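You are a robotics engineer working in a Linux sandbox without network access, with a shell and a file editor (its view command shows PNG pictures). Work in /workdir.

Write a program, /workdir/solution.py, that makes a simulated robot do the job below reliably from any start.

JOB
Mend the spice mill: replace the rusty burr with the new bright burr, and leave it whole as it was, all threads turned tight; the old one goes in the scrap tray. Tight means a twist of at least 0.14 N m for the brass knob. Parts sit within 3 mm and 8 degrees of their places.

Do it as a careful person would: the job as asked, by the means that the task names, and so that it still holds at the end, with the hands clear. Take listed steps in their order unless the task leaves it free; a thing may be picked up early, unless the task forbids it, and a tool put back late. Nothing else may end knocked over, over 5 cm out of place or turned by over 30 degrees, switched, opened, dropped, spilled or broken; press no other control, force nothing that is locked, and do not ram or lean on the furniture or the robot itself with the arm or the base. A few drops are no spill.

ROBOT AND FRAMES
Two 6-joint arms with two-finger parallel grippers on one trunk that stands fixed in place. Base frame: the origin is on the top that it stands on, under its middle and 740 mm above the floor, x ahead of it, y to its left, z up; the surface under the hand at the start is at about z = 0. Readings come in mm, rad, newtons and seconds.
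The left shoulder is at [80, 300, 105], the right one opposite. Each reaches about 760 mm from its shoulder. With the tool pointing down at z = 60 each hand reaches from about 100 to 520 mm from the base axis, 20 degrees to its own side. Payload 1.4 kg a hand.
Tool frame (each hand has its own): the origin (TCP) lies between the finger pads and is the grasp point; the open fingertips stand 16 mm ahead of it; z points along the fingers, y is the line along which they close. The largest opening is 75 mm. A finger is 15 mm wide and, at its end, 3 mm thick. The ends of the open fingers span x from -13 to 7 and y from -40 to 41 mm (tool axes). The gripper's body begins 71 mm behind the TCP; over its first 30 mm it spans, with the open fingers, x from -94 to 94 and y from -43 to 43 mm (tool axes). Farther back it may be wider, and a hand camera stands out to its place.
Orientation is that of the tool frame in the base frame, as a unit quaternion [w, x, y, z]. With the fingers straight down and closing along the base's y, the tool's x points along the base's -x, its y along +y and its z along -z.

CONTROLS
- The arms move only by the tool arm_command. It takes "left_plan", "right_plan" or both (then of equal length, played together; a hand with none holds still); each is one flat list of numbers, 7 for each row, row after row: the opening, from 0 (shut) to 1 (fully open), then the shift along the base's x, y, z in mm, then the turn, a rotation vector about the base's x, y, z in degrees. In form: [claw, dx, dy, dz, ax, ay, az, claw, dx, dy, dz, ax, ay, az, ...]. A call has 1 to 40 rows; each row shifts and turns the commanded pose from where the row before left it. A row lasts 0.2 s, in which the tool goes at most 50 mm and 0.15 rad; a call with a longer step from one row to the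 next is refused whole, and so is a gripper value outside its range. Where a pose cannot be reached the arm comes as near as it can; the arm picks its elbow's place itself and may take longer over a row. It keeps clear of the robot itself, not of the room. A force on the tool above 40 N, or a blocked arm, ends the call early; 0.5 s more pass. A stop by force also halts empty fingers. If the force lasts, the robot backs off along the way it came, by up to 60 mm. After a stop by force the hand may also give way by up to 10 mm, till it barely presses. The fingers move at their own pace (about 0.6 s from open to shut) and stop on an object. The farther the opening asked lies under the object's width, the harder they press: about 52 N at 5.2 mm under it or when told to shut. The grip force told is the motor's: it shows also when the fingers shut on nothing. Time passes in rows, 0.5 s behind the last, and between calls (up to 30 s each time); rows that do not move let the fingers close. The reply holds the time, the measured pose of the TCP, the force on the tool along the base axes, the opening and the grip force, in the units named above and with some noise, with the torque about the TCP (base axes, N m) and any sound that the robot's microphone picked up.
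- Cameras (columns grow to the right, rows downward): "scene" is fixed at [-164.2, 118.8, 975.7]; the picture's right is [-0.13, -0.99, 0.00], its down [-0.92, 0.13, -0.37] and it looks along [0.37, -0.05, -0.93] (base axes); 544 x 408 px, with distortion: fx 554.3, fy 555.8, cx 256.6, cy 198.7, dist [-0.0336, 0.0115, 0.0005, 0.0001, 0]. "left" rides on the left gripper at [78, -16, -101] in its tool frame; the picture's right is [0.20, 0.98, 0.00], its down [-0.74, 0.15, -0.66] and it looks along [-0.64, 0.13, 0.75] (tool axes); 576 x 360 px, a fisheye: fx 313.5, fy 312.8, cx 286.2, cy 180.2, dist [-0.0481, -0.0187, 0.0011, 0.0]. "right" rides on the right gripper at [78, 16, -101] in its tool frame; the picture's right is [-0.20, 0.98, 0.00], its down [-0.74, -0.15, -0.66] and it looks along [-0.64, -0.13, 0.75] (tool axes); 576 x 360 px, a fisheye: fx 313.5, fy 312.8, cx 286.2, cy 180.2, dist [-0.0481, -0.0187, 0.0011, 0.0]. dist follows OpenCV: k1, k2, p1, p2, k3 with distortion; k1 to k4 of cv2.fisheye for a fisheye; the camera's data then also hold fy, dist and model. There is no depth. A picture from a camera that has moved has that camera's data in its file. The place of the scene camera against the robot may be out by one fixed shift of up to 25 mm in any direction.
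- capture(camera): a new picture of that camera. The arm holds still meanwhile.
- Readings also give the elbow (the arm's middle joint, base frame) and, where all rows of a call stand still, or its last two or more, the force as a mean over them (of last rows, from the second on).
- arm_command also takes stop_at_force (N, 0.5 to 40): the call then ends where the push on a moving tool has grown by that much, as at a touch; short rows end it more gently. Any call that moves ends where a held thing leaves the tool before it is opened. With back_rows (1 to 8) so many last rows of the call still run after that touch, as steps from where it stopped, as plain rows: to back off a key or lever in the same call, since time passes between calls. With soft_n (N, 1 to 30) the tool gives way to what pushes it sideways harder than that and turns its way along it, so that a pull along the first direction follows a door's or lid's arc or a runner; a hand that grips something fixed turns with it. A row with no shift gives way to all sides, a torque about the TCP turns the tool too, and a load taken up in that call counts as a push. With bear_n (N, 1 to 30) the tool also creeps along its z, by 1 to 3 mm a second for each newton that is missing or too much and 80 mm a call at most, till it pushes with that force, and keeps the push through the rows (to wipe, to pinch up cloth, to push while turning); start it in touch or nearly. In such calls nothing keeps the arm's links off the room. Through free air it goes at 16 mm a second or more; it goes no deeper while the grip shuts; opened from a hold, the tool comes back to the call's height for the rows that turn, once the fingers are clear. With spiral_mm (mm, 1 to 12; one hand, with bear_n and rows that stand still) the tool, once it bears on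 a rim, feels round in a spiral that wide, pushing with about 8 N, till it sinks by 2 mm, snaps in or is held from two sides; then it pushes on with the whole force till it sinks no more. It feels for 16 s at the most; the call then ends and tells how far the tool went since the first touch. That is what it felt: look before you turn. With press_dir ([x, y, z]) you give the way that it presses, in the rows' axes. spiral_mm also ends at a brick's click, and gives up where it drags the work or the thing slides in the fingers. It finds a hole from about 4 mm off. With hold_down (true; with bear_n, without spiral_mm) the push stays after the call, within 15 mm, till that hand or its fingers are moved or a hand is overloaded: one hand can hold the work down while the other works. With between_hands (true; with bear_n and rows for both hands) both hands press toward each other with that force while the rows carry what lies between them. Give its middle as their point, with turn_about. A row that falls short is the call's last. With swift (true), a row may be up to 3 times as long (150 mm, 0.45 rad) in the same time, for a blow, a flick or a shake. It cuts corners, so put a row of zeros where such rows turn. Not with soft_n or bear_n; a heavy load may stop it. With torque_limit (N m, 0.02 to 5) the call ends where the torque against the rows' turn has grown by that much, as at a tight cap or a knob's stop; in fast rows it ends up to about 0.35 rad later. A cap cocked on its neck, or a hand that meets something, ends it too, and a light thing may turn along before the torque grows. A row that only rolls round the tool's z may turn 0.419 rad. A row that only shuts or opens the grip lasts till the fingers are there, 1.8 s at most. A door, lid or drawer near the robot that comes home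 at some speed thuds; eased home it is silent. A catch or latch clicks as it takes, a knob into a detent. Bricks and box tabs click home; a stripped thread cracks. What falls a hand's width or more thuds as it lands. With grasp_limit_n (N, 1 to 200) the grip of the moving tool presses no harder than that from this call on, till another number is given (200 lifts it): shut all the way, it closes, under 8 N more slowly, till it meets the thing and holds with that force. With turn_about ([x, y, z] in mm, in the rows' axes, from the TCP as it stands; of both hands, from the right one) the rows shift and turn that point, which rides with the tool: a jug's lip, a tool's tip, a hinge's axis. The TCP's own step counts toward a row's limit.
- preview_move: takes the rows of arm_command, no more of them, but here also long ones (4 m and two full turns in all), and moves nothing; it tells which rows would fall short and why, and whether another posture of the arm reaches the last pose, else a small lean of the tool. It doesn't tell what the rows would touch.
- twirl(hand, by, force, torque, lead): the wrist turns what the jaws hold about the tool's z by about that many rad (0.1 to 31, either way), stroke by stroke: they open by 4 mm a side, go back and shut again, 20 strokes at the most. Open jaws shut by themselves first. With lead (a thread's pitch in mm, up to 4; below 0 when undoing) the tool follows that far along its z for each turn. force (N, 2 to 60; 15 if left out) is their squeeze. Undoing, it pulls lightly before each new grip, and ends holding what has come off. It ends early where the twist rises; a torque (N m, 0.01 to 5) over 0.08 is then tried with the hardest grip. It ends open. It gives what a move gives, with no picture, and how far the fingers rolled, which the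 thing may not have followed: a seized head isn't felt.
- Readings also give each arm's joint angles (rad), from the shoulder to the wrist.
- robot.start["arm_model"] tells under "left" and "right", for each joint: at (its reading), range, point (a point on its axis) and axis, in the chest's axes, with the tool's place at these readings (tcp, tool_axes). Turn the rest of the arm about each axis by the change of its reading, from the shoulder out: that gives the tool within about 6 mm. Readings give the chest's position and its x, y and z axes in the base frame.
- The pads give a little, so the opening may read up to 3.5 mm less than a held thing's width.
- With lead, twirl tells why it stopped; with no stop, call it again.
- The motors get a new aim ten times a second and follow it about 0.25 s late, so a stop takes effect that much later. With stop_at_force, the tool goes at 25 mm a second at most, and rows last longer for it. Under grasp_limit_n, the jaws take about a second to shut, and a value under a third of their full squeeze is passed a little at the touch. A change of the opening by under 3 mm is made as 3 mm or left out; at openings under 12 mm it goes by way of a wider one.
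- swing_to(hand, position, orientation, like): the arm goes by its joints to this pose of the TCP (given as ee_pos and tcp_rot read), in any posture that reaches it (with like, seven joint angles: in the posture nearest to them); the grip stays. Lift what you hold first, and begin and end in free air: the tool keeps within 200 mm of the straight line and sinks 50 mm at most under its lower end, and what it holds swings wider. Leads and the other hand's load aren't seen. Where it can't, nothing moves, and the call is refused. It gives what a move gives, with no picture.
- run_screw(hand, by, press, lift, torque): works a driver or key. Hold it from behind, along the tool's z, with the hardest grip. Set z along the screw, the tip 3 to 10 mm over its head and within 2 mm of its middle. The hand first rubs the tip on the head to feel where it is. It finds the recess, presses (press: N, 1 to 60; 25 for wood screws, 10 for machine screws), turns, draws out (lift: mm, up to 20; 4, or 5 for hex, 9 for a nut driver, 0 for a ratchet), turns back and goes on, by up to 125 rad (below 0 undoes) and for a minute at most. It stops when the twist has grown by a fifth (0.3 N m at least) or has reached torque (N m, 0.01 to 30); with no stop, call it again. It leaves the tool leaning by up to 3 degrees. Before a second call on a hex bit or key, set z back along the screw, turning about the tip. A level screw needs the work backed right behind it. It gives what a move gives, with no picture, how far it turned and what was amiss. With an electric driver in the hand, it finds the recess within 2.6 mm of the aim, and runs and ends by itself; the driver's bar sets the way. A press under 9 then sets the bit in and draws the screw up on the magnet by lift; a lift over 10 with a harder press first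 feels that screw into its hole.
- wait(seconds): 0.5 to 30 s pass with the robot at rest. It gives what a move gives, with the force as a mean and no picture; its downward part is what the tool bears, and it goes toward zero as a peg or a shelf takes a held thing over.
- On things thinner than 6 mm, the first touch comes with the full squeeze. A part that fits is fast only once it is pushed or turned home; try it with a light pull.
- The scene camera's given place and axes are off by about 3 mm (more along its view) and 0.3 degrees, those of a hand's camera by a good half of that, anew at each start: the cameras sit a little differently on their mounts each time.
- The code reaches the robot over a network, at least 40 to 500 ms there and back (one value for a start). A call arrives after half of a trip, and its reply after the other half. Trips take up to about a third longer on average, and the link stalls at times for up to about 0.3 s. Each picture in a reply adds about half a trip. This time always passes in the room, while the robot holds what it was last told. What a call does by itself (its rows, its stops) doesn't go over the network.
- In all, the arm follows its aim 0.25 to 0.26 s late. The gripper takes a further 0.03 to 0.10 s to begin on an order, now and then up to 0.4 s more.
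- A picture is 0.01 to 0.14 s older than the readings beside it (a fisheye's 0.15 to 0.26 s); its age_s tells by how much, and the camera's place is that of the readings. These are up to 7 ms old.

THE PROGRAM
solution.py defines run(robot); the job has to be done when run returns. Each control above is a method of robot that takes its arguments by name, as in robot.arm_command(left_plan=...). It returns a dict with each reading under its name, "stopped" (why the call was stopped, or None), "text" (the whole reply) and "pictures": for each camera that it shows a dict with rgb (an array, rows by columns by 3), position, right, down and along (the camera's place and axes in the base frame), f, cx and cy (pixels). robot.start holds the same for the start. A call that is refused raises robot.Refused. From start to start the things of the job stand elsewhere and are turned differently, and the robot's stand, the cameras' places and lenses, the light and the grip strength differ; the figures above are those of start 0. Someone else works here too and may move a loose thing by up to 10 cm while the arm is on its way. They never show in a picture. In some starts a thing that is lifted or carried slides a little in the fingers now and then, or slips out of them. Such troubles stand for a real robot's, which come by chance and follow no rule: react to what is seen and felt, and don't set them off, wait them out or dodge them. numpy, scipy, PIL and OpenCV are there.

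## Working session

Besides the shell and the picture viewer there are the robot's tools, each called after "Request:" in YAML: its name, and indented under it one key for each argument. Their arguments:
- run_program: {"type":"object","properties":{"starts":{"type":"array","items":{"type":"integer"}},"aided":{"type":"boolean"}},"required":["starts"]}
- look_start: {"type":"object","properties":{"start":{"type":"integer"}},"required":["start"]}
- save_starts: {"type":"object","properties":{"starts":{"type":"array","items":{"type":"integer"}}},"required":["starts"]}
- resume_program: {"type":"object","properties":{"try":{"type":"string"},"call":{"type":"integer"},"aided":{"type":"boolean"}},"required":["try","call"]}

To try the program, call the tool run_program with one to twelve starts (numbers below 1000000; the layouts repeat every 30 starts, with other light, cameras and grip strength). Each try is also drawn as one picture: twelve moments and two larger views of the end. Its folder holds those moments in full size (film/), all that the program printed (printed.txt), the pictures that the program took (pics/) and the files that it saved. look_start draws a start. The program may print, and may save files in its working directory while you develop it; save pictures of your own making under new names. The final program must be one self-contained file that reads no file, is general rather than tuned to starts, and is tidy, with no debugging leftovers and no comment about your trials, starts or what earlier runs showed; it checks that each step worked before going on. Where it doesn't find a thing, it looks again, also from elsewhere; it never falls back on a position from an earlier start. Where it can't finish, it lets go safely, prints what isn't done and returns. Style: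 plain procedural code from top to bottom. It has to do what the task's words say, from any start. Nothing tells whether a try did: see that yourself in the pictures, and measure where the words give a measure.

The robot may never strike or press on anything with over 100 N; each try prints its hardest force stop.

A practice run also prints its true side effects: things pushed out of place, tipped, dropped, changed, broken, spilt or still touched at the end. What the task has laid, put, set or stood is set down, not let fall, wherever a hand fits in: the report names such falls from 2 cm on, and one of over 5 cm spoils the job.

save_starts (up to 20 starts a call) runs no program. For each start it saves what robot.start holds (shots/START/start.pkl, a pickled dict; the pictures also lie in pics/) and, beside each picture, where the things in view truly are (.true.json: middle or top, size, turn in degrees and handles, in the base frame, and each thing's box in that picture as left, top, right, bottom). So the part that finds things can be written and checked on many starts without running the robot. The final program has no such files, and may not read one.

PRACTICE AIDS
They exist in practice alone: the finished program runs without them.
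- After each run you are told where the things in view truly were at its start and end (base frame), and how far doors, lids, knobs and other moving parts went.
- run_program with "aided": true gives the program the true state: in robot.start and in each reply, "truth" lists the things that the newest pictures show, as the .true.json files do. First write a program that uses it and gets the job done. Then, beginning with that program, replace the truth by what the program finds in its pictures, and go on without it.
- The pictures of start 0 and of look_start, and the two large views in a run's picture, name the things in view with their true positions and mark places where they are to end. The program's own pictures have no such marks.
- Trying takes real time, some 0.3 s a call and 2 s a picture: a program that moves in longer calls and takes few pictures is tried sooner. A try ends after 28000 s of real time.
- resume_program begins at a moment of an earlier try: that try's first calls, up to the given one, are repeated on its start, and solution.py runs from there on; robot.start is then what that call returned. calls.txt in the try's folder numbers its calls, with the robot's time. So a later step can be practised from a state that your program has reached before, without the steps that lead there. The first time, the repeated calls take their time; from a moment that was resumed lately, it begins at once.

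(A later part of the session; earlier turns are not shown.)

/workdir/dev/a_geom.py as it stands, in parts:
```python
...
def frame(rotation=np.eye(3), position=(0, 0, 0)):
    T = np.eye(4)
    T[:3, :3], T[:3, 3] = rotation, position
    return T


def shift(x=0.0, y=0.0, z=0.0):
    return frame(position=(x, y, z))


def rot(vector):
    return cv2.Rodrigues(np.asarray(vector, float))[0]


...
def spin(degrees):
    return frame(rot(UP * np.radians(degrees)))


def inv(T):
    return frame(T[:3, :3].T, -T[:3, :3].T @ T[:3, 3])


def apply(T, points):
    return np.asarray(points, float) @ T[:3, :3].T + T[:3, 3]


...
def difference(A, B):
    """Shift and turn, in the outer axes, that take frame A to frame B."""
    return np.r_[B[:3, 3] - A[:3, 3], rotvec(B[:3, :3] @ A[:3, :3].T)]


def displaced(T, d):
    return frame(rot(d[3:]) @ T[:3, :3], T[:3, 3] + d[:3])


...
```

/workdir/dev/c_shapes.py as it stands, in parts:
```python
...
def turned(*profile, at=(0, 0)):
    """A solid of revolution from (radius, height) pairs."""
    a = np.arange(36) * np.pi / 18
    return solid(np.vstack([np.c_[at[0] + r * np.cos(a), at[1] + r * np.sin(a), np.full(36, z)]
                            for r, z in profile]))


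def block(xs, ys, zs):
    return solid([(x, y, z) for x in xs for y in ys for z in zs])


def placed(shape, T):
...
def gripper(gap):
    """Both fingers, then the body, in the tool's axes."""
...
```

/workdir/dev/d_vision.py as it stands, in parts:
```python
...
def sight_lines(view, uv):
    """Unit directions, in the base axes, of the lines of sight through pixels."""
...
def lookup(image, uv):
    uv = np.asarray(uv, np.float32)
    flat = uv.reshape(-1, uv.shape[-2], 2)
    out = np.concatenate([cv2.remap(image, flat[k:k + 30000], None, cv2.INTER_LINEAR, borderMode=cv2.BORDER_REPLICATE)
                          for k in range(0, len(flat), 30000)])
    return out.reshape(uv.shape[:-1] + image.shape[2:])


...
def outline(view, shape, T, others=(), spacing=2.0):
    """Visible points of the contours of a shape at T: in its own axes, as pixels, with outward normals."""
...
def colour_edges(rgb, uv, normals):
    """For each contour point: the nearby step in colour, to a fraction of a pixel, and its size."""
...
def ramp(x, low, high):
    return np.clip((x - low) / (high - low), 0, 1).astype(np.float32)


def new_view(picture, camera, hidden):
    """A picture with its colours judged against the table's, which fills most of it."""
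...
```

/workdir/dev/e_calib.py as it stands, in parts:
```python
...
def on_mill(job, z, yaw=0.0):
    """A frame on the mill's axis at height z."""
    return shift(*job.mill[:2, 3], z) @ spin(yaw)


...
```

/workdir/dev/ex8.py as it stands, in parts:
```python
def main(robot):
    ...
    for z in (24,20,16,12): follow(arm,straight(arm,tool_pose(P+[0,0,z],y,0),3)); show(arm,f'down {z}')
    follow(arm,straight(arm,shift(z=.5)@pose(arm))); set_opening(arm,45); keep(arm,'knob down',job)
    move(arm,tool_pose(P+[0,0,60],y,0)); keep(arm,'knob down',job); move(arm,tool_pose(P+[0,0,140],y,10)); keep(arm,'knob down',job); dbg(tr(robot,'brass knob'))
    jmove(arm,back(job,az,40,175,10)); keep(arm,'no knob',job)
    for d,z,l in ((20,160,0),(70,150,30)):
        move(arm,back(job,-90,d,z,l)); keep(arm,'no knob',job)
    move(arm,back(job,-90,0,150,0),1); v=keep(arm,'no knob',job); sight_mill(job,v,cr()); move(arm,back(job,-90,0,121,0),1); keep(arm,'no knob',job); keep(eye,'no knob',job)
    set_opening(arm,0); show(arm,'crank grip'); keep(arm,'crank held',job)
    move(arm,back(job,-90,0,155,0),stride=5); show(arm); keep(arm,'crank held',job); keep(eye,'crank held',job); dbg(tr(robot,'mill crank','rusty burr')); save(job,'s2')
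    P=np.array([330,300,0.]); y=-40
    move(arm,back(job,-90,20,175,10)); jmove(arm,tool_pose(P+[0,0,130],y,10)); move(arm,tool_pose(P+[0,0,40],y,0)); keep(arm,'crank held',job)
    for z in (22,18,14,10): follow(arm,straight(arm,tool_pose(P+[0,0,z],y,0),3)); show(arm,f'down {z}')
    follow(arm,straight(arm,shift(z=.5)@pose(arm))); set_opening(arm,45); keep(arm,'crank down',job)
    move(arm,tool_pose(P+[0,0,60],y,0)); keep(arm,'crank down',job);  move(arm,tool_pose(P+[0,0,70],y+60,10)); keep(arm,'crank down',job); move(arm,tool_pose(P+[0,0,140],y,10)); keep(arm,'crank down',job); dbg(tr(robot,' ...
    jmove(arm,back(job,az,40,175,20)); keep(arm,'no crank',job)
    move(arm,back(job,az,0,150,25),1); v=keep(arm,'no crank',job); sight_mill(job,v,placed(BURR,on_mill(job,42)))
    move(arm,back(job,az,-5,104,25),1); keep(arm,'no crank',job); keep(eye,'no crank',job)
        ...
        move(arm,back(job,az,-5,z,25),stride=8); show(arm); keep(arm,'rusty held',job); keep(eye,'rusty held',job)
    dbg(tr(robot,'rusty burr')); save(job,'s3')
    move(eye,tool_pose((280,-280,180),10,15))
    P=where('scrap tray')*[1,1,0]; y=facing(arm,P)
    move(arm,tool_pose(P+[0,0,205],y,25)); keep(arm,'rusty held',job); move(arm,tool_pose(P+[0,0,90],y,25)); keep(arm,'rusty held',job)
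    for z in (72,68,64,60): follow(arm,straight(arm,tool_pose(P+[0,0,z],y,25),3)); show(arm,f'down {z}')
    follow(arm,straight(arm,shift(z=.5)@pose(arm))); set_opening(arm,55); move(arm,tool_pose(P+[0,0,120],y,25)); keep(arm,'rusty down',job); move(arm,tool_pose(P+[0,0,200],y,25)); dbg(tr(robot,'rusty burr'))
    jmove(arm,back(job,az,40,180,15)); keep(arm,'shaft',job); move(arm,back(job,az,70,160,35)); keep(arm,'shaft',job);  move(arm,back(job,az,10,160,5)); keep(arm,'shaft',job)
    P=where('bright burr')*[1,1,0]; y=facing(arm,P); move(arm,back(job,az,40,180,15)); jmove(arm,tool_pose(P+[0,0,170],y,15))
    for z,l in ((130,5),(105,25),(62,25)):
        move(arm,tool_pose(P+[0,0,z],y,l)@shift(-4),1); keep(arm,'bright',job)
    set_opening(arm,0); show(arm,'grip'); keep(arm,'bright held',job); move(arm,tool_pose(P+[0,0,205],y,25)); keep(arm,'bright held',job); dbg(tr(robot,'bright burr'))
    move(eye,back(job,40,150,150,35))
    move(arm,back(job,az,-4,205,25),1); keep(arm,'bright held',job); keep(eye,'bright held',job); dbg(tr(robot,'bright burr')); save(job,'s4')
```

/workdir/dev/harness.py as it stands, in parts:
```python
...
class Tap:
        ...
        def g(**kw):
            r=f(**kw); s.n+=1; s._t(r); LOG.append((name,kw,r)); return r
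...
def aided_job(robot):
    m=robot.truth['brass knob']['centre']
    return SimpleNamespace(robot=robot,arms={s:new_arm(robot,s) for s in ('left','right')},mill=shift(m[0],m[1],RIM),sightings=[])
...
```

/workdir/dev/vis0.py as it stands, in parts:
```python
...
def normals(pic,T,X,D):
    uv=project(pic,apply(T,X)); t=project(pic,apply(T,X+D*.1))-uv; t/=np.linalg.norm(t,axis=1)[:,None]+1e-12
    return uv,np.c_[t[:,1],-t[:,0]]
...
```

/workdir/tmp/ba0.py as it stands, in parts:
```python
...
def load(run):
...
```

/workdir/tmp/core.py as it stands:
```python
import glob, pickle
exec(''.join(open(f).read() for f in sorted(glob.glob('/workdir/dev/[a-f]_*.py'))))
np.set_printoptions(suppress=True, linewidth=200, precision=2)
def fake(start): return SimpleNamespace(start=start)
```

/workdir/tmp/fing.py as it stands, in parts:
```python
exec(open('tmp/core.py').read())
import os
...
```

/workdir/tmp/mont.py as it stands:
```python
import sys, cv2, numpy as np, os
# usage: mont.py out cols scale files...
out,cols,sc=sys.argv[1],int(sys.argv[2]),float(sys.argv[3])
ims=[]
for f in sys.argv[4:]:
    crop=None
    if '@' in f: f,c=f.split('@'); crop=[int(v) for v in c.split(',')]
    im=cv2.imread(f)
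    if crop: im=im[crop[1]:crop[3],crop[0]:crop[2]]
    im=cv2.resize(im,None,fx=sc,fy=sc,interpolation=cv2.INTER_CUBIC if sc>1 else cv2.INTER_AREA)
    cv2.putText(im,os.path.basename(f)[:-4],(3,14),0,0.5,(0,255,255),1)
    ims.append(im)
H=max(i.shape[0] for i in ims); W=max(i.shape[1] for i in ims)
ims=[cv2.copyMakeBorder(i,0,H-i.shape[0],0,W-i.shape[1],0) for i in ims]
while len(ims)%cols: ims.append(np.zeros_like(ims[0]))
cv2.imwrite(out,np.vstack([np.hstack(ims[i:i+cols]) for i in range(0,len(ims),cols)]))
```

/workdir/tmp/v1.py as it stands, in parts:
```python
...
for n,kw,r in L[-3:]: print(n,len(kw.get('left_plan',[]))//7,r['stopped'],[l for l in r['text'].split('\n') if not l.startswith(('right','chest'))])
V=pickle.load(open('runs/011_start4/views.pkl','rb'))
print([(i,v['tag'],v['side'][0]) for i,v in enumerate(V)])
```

View /workdir/tmp/m.png

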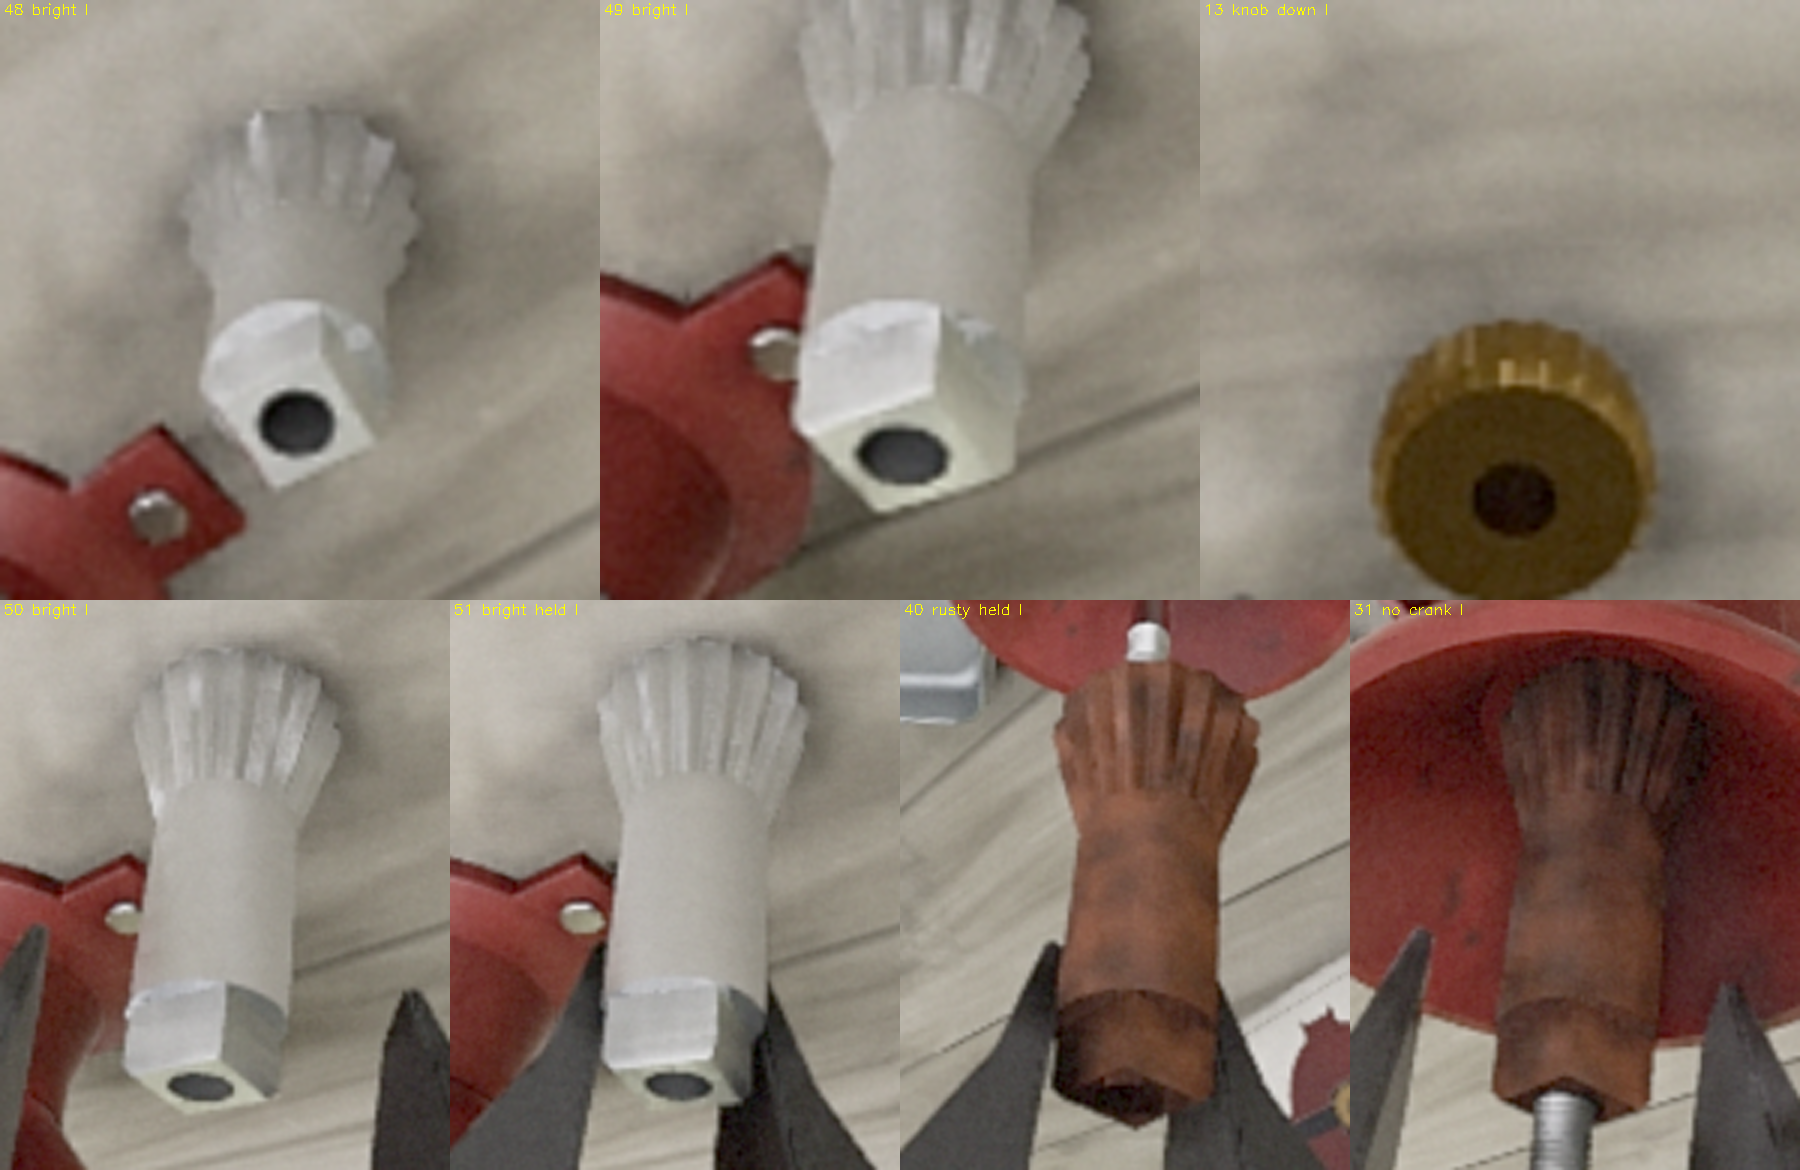

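```bash
cd /workdir && cat > tmp/dim.py <<'E'
exec(open('tmp/core.py').read())
import sys
V=pickle.load(open('runs/011_start4/views.pkl','rb'))
def mk(i):
    d=V[i]; return new_view(d['pic'],d['tool']@d['mount'],placed(gripper(d['gap']),d['tool']))
def Tp(i,name,z=None):
    d=V[i]; t=d['truth'][name]; c=np.array(t['centre']); c[:2]+=d['mill'][:2,3]-[235,30]
    return shift(*c)@spin(t['yaw'])
def dimfit(items,build,p0,its=(8,6,4,3,2,2,2),sp=(3,3,1.5,2,2,4),hide=lambda i,T:[]):
    views=[mk(i) for i,_ in items]; Ts=[T for _,T in items]; T0=list(Ts); p=np.array(p0,float); sp=np.r_[sp[:3],np.radians(sp[3:])]
    for reach in its:
        shape=build(p); obs=[]
        for v,T,(i,_) in zip(views,Ts,items):
            o=outline(v,shape,T,v.hidden+hide(i,T),2)
            s=np.arange(-reach,reach+.1,.5); L=lookup(cv2.GaussianBlur(v.rgb,(0,0),.7),o.uv[:,None]+o.normals[:,None]*np.r_[s-1,s+1][:,None]); g=np.linalg.norm(np.log(L[:,:len(s)]+15)-np.log(L[:,len(s):]+15),axis=2)
            b=s[np.argmax(g*np.exp(-(s/reach)**2),1)] if reach>2 else np.zeros(len(g))
            off,c=colour_edges(v.rgb,o.uv+o.normals*b[:,None],o.normals); t=o.uv+o.normals*(off+b)[:,None]
            l=sight_lines(v,t)@v.camera[:3,:3]; obs.append((l[:,:2]/l[:,2:]*313,o.owner,np.sqrt(ramp(c,3,20))))
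        def one(k,shape,d):
            M=inv(views[k].camera)@displaced(Ts[k],d); u,own,w=obs[k]; r=np.zeros(len(u))
            for m,pc in enumerate(shape):
                s=apply(M,pc.corners); E=ConvexHull(313*s[:,:2]/s[:,2:]).equations; r[own==m]=(u[own==m]@E[:,:2].T+E[:,2]).max(1)
            return r*w
        n=len(p); D=np.zeros((len(Ts),6))
        for _ in range(3):
            sh=build(p); shs=[build(p+.05*e) for e in np.eye(n)]; H=np.zeros((n+6*len(Ts),)*2); g=np.zeros(len(H)); H[:n,:n]=np.eye(n)*.2; g[:n]=.2*(p-p0); R=[]
            for k in range(len(Ts)):
                r=one(k,sh,D[k]); J=np.zeros((len(r),len(H)))
                for j in range(n): J[:,j]=(one(k,shs[j],D[k])-r)/.05
                for j in range(6): h=sp[j]*.01; J[:,n+6*k+j]=(one(k,sh,D[k]+h*np.eye(6)[j])-r)/h
                w=1/(1+(r/(reach/4))**2); H+=J.T@(J*w[:,None]); g+=J.T@(w*r); a=slice(n+6*k,n+6*k+6); H[a,a]+=np.diag(3/sp**2); g[a]+=3*(difference(T0[k],Ts[k])+D[k])/sp**2; R.append(np.median(abs(r)))
            x=-np.linalg.solve(H,g); p+=x[:n]; D+=x[n:].reshape(-1,6)
        Ts=[displaced(T,d) for T,d in zip(Ts,D)]
    print('p',p,'\nres',np.array(R))
    for (i,_),a,b in zip(items,T0,Ts): d=difference(a,b); print(i,d[:3],np.degrees(d[3:]))
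    ims=[]
    for v,T,(i,_) in zip(views,Ts,items):
        o=outline(v,build(p),T,v.hidden+hide(i,T),3); c=(o.uv.min(0)+o.uv.max(0))/2; sc=min(5,340/np.ptp(o.uv,axis=0).max())
        M=np.array([[sc,0,180-sc*c[0]],[0,sc,180-sc*c[1]]]); im=cv2.warpAffine((255*(v.rgb[:,:,::-1]/255)**.55).astype(np.uint8),M,(360,360),flags=cv2.INTER_CUBIC)
        for q in o.uv: cv2.circle(im,tuple(np.round(q*sc+M[:,2]).astype(int)),1,(0,255,0),-1)
        cv2.putText(im,str(i),(3,14),0,.5,(0,255,255)); ims.append(im)
    while len(ims)%5: ims.append(0*ims[0])
    cv2.imwrite('tmp/m.png',np.vstack([np.hstack(ims[i:i+5]) for i in range(0,len(ims),5)]))
    return Ts
w=sys.argv[1]
if w=='burr':
    b=lambda p:[turned((p[0],0),(p[0],p[1]),(p[2],p[3])),turned((p[4],p[3]),(p[4],p[5])),block((-p[6],p[6]),(-p[6],p[6]),(p[5],72)),turned((p[7],71.99),(p[7],72))]
    it=[(i,Tp(i,'bright burr')@shift(z=-36)) for i in (48,49,50,51)]+[(i,Tp(i,'rusty burr')@shift(z=-36)) for i in (34,36,38,40,42,43,44)]
    dimfit(it,b,[17.5,2,11.5,24,11,62,7.5,4.5])
if w=='crank':
    b=lambda p:[block((-14,14),(-14,14),(0,p[0])),block((14,p[1]),(-p[2],p[2]),(p[3],p[4])),turned((p[5],p[4]),(p[6],p[7]),(p[6],p[8]),(p[9],41),at=(p[10],0)),turned((p[11],p[4]),(p[11],p[12]),at=(p[10],0))][:3]
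    it=[(i,Tp(i,'mill crank')@shift(-34,0,-20.5)) for i in (25,26,27,28,47,48,49,50)]+[(i,on_mill(SimpleNamespace(mill=V[i]['mill']),104,-90)@frame(rot([0,.07,0]))) for i in (7,8,6,16,17,18)]
    dimfit(it,b,[8,78,8,0,5,7,12,24,35,8,70,6,12],sp=(3,3,2,3,3,4))
if w=='knob':
    b=lambda p:[turned((p[0],p[1]),(p[0],p[2]),(p[3],20)),turned((p[4],0),(p[4],p[1])),turned((p[5],19.99),(p[5],20))]
    it=[(i,Tp(i,'brass knob')@shift(z=-10)) for i in (12,13,14,6,8,10,11,7,9,48,49,50,1,2,4)]
    dimfit(it,b,[15,6,18,13.5,10,4.3])
if w=='shaft':
    b=lambda p:[turned((p[0],42),(p[0],p[1]-1),(p[2],p[1]))]
    it=[(i,on_mill(SimpleNamespace(mill=V[i]['mill']),0)) for i in (45,46,47,41)]
    dimfit(it,b,[4,126,3.2],sp=(2,2,.5,1,1,1))
E
python3 tmp/dim.py burr; cp tmp/m.png tmp/m1.png; python3 tmp/dim.py crank; cp tmp/m.png tmp/m2.png
```

```text
p [17.47  5.52 11.86 24.13 11.14 62.2   7.53  4.5 ] 
res [0.42 0.26 0.29 0.41 0.27 0.25 0.26 0.28 0.24 0.23 0.22]
48 [-2.01  0.97 -0.79] [-0.92 -0.68  0.17]
49 [-1.61 -1.34 -0.38] [-0.62 -0.34 -0.02]
50 [-1.16 -0.52 -1.15] [-0.37 -0.03  0.47]
51 [-1.58 -0.74 -0.86] [-1.56  0.19 -0.43]
34 [ 0.54 -1.81 -0.23] [-0.61 -0.88  0.12]
36 [ 1.41 -1.45 -0.72] [-1.31 -1.13 -0.07]
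38 [ 1.57 -1.83 -1.07] [-1.47 -1.47 -0.37]
40 [ 0.68 -1.17 -1.33] [-1.14 -1.03 -0.67]
42 [-0.86 -2.6   0.07] [-1.25 -0.54 -0.31]
43 [-2.92 -2.99  0.53] [-0.55 -0.31 -0.28]
44 [-2.82 -1.83  0.26] [-0.47 -0.05 -0.25]
p [ 7.77 77.15  6.63 -0.07  4.62  5.22 11.89 22.34 34.95  4.79 69.65  6.   12.  ] 
res [0.2  0.27 0.15 0.18 0.6  0.14 0.18 0.18 0.24 0.77 0.48 0.24 0.25 0.22]
25 [-0.98  2.72 -2.83] [ 0.81 -0.1  -0.17]
26 [-1.25  1.97 -1.2 ] [-0.41  0.   -0.19]
27 [-0.67  3.53 -2.66] [ 0.53 -0.03  0.48]
28 [-0.66  1.74 -0.87] [ 0.86  0.52 -0.8 ]
47 [-1.89  2.26 -0.18] [-0.44 -0.21  0.77]
48 [ 0.03  0.68 -0.36] [ 0.37 -0.29 -0.25]
49 [ 0.13 -0.82  0.07] [ 0.29 -0.63 -0.23]
50 [-1.57  1.3  -0.71] [ 0.65 -0.54  0.13]
7 [0.04 1.87 2.27] [ 0.66 -2.05 -0.24]
8 [-1.27  0.22 -0.46] [ 0.38  5.4  -2.88]
6 [ 0.16  1.01 -0.31] [ 1.05 -0.89 -2.1 ]
16 [-1.77  1.29 -0.68] [ 0.21 -0.93 -0.97]
17 [-0.12 -1.32 -0.06] [-0.48 -0.64 -0.29]
18 [-1.65 -0.48 -0.55] [-0.73 -1.2  -0.6 ]
```

View /workdir/tmp/m1.png

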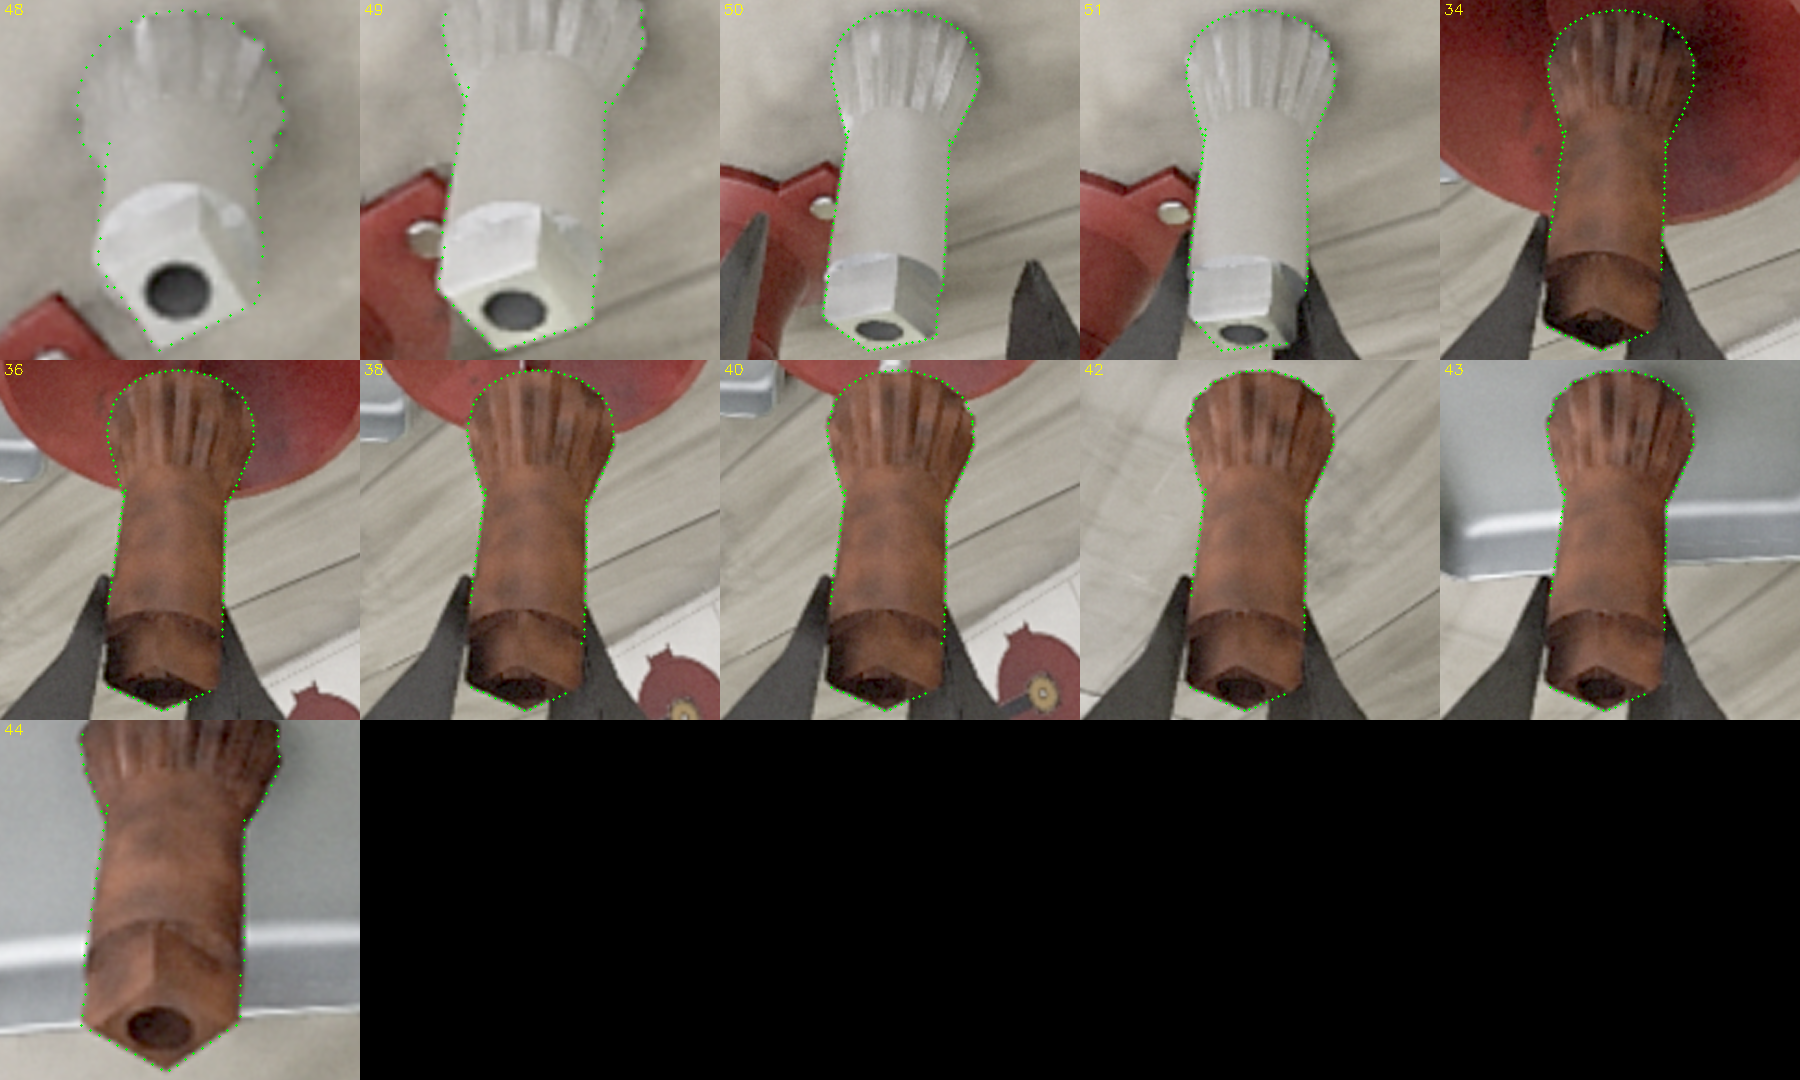

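View /workdir/tmp/m2.png

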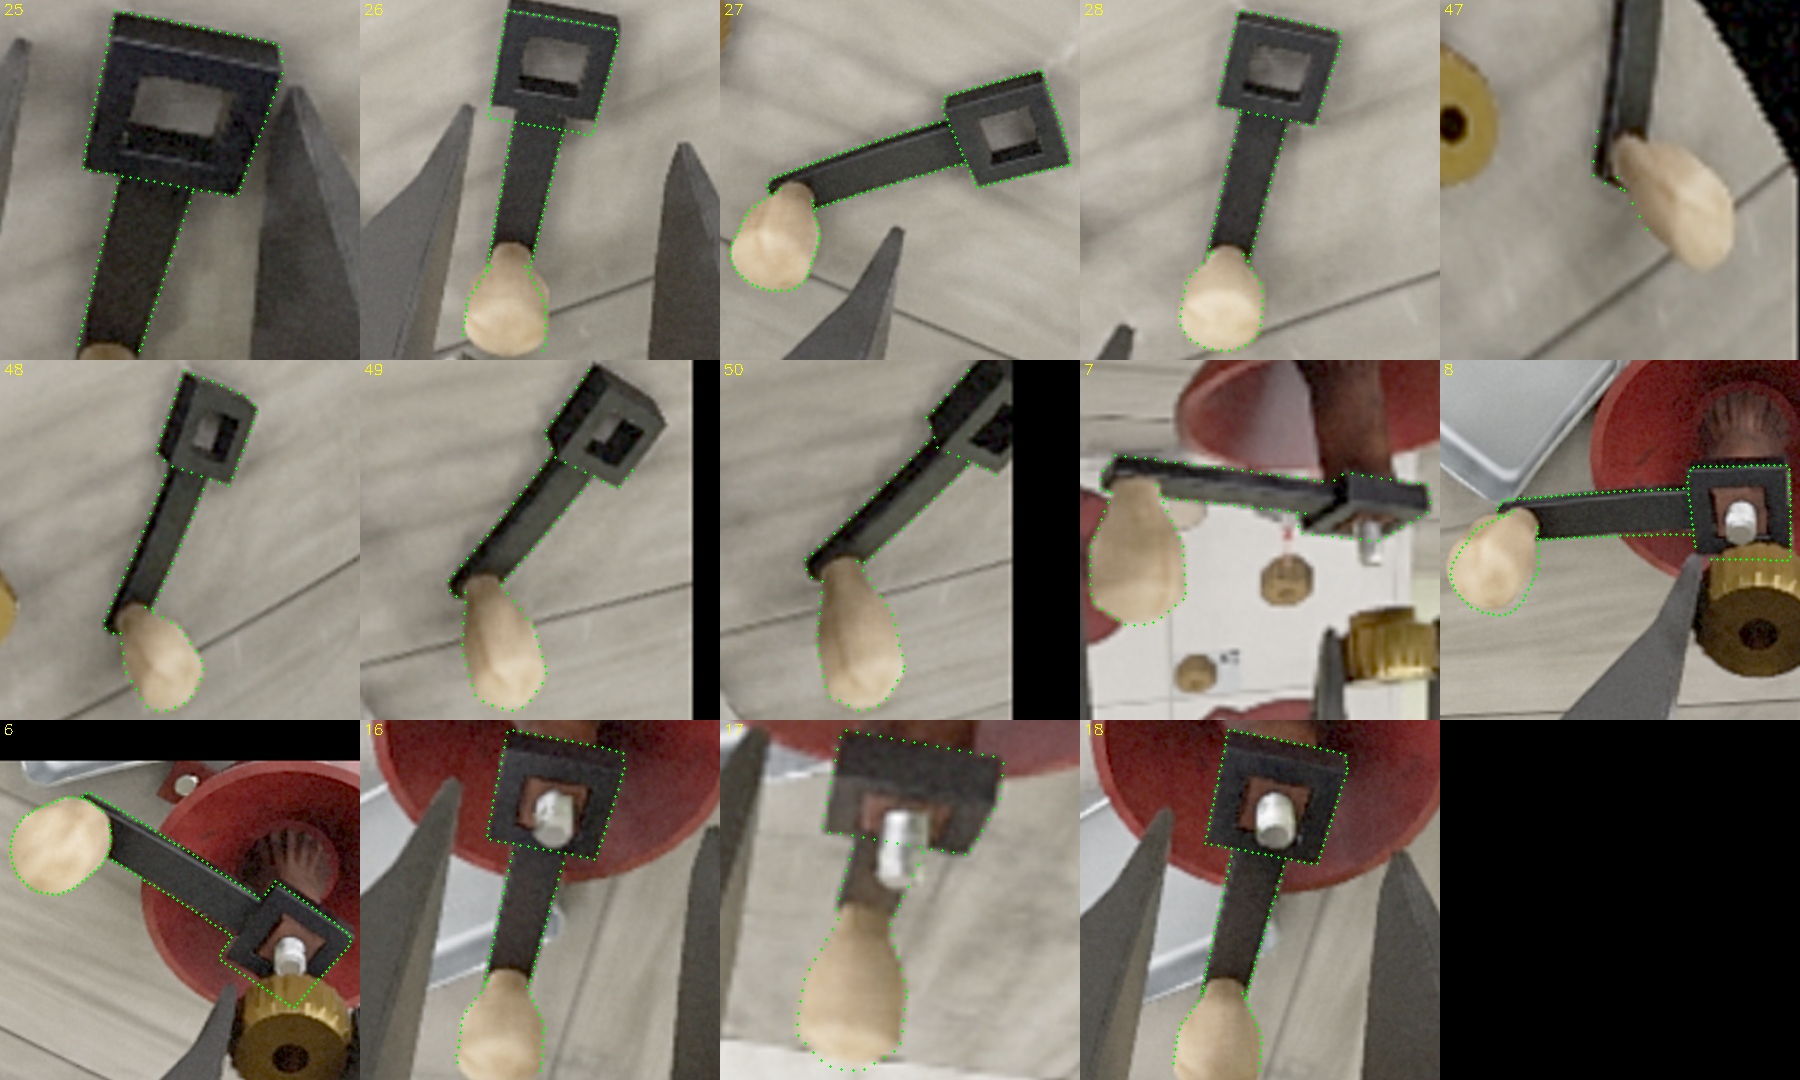

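```bash
cd /workdir && python3 tmp/dim.py knob; cp tmp/m.png tmp/m1.png; python3 tmp/dim.py shaft; python3 -c "
import cv2,numpy as np
a=cv2.imread('tmp/m1.png');b=cv2.imread('tmp/m.png');cv2.imwrite('tmp/m.png',np.vstack([a,b]))"
```

```text
p [14.78  3.55 15.88 11.36  8.85  4.3 ] 
res [0.48 0.98 0.33 0.29 0.26 0.34 0.57 0.65 0.67 0.21 0.47 0.62 0.32 0.34 0.3 ]
12 [-1.4   0.92 -2.17] [-0.16  0.17 -0.18]
13 [ 0.37 -0.66 -0.1 ] [0.04 0.04 0.18]
14 [-1.99  0.64 -1.02] [ 0.01 -0.39 -0.07]
6 [-1.4   0.75 -0.4 ] [ 0.26  0.29 -0.04]
8 [-2.19  0.4  -0.4 ] [ 0.07 -0.25 -0.07]
10 [-1.42 -0.62  1.47] [-0.67 -0.73  0.39]
11 [-1.41 -2.34  0.14] [-0.11 -0.18  0.  ]
7 [-0.61  1.58  0.41] [ 0.35 -0.19 -0.1 ]
9 [-2.01  2.1  -0.34] [ 0.28 -0.44  0.06]
48 [ 0.57  0.75 -0.08] [-0.12  0.14  0.06]
49 [ 0.87 -1.11  0.72] [-0.09 -0.08  0.03]
50 [-1.26  1.05  0.  ] [ 0.04 -0.38  0.19]
1 [ 1.61 -0.92  0.05] [0.11 0.28 0.1 ]
2 [1.44 2.58 0.85] [-0.25  0.1  -0.03]
4 [0.7  0.34 0.46] [-0.05 -0.02 -0.01]
p [  3.8  124.99   3.77] 
res [0.43 0.34 0.46 0.28]
45 [ 0.32  1.29 -0.04] [-0.25 -0.04  0.  ]
46 [-0.79 -0.33 -0.08] [-0.2  -0.08  0.  ]
47 [ 1.26 -0.05  0.07] [ 0.47  0.63 -0.  ]
41 [-0.63  0.67 -0.02] [-0.27 -0.22 -0.  ]
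```

View /workdir/tmp/m.png

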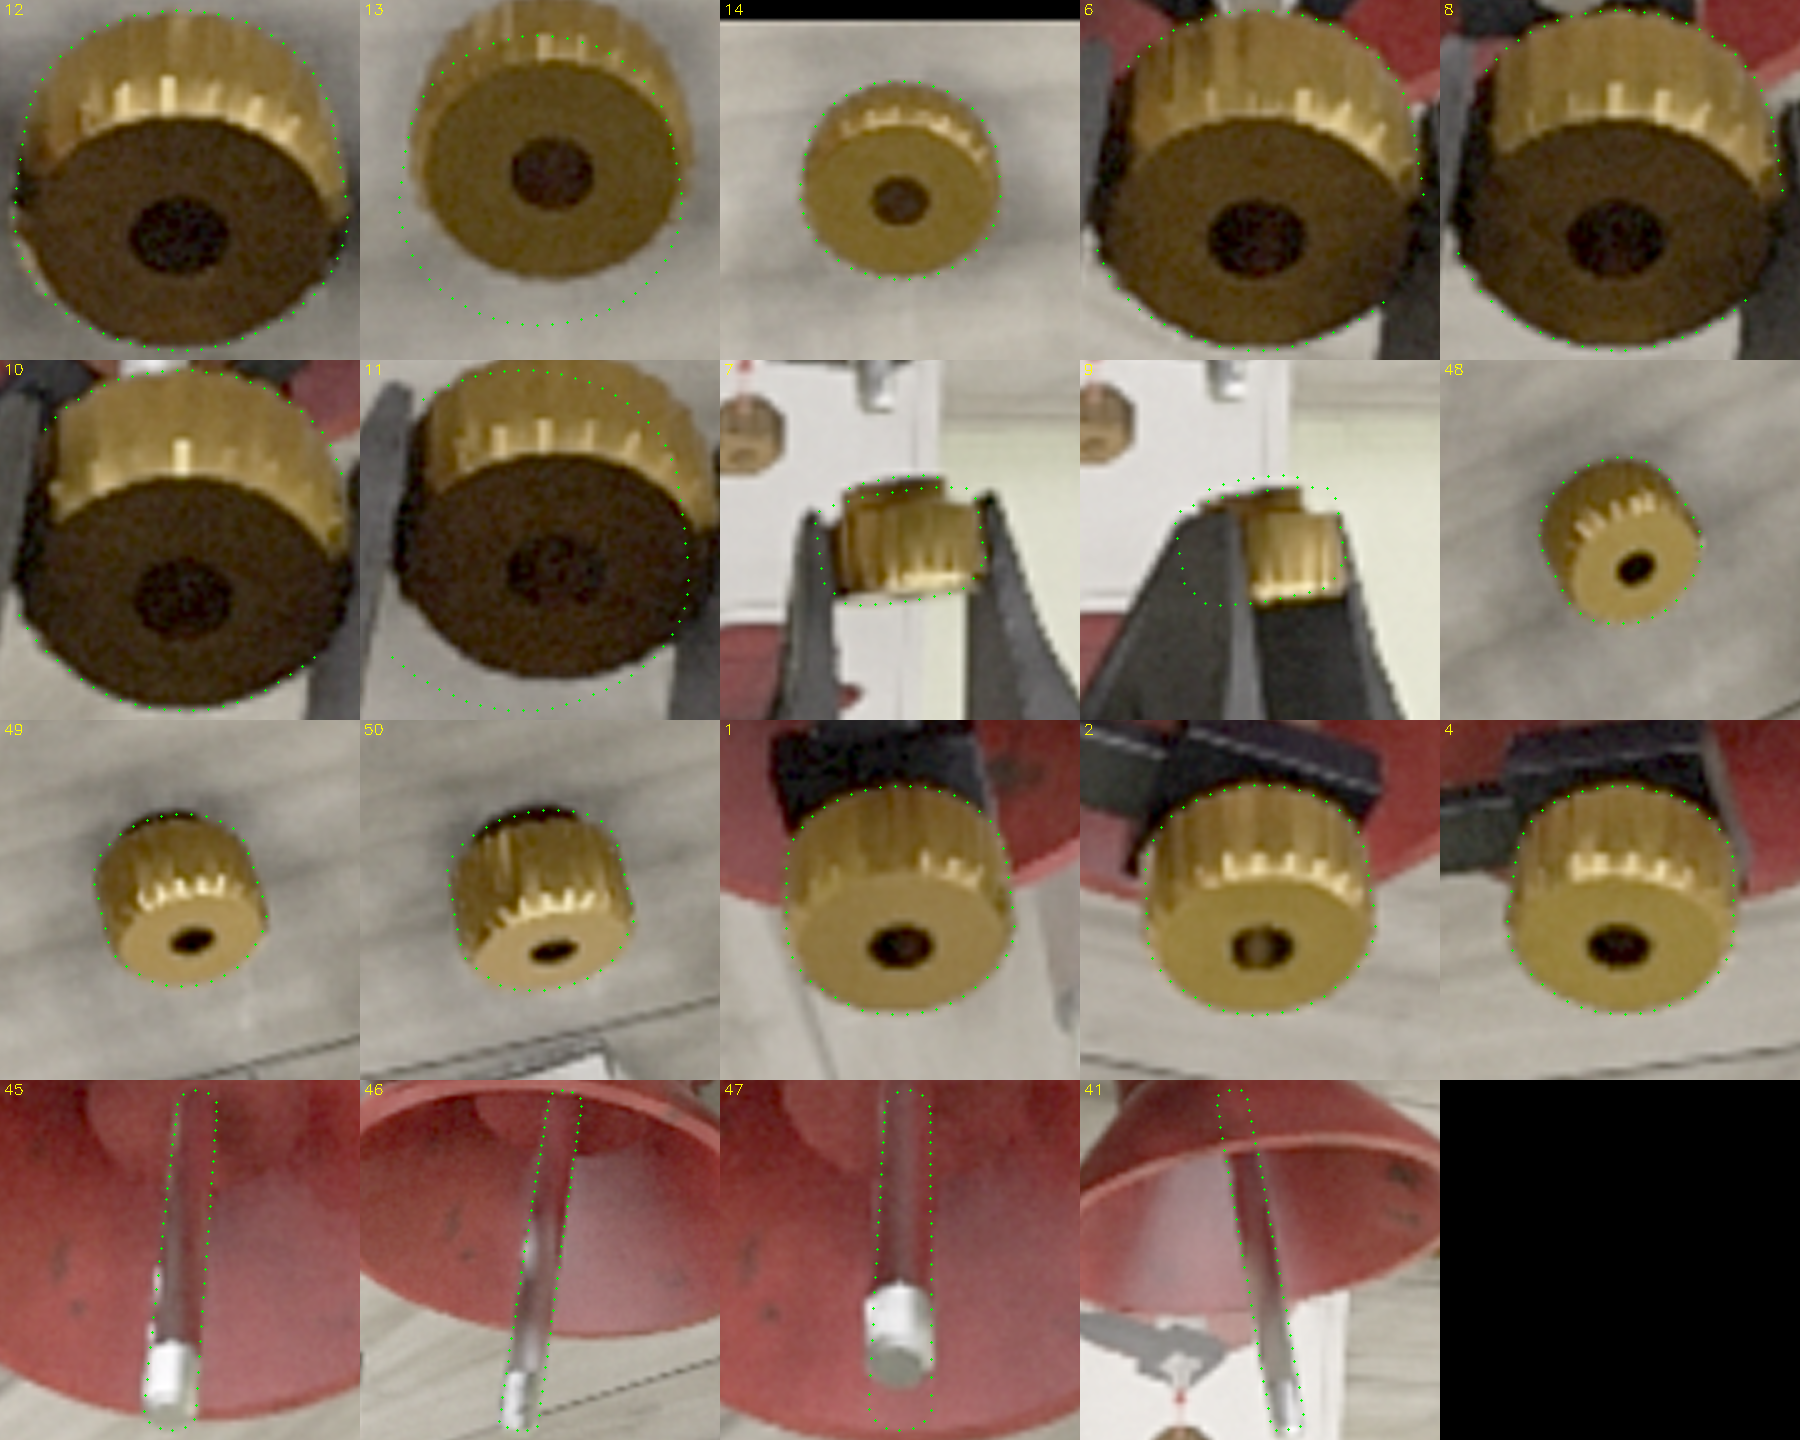

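```bash
cd /workdir && ls shots/0 shots/0/pics; python3 tmp/mont.py tmp/m.png 6 0.52 $(for s in 0 1 2 3 5 6 7 8 9 10 11 12 13 14 15 16 17 19 20 21 22 23 24 25 26 27 28 29 30 31; do ls shots/$s/pics/*left.png; done)
```

```text
shots/0:
pics
start.pkl

shots/0/pics:
000_left.json
000_left.png
000_left.true.json
000_right.json
000_right.png
000_right.true.json
000_scene.json
000_scene.png
000_scene.true.json
```

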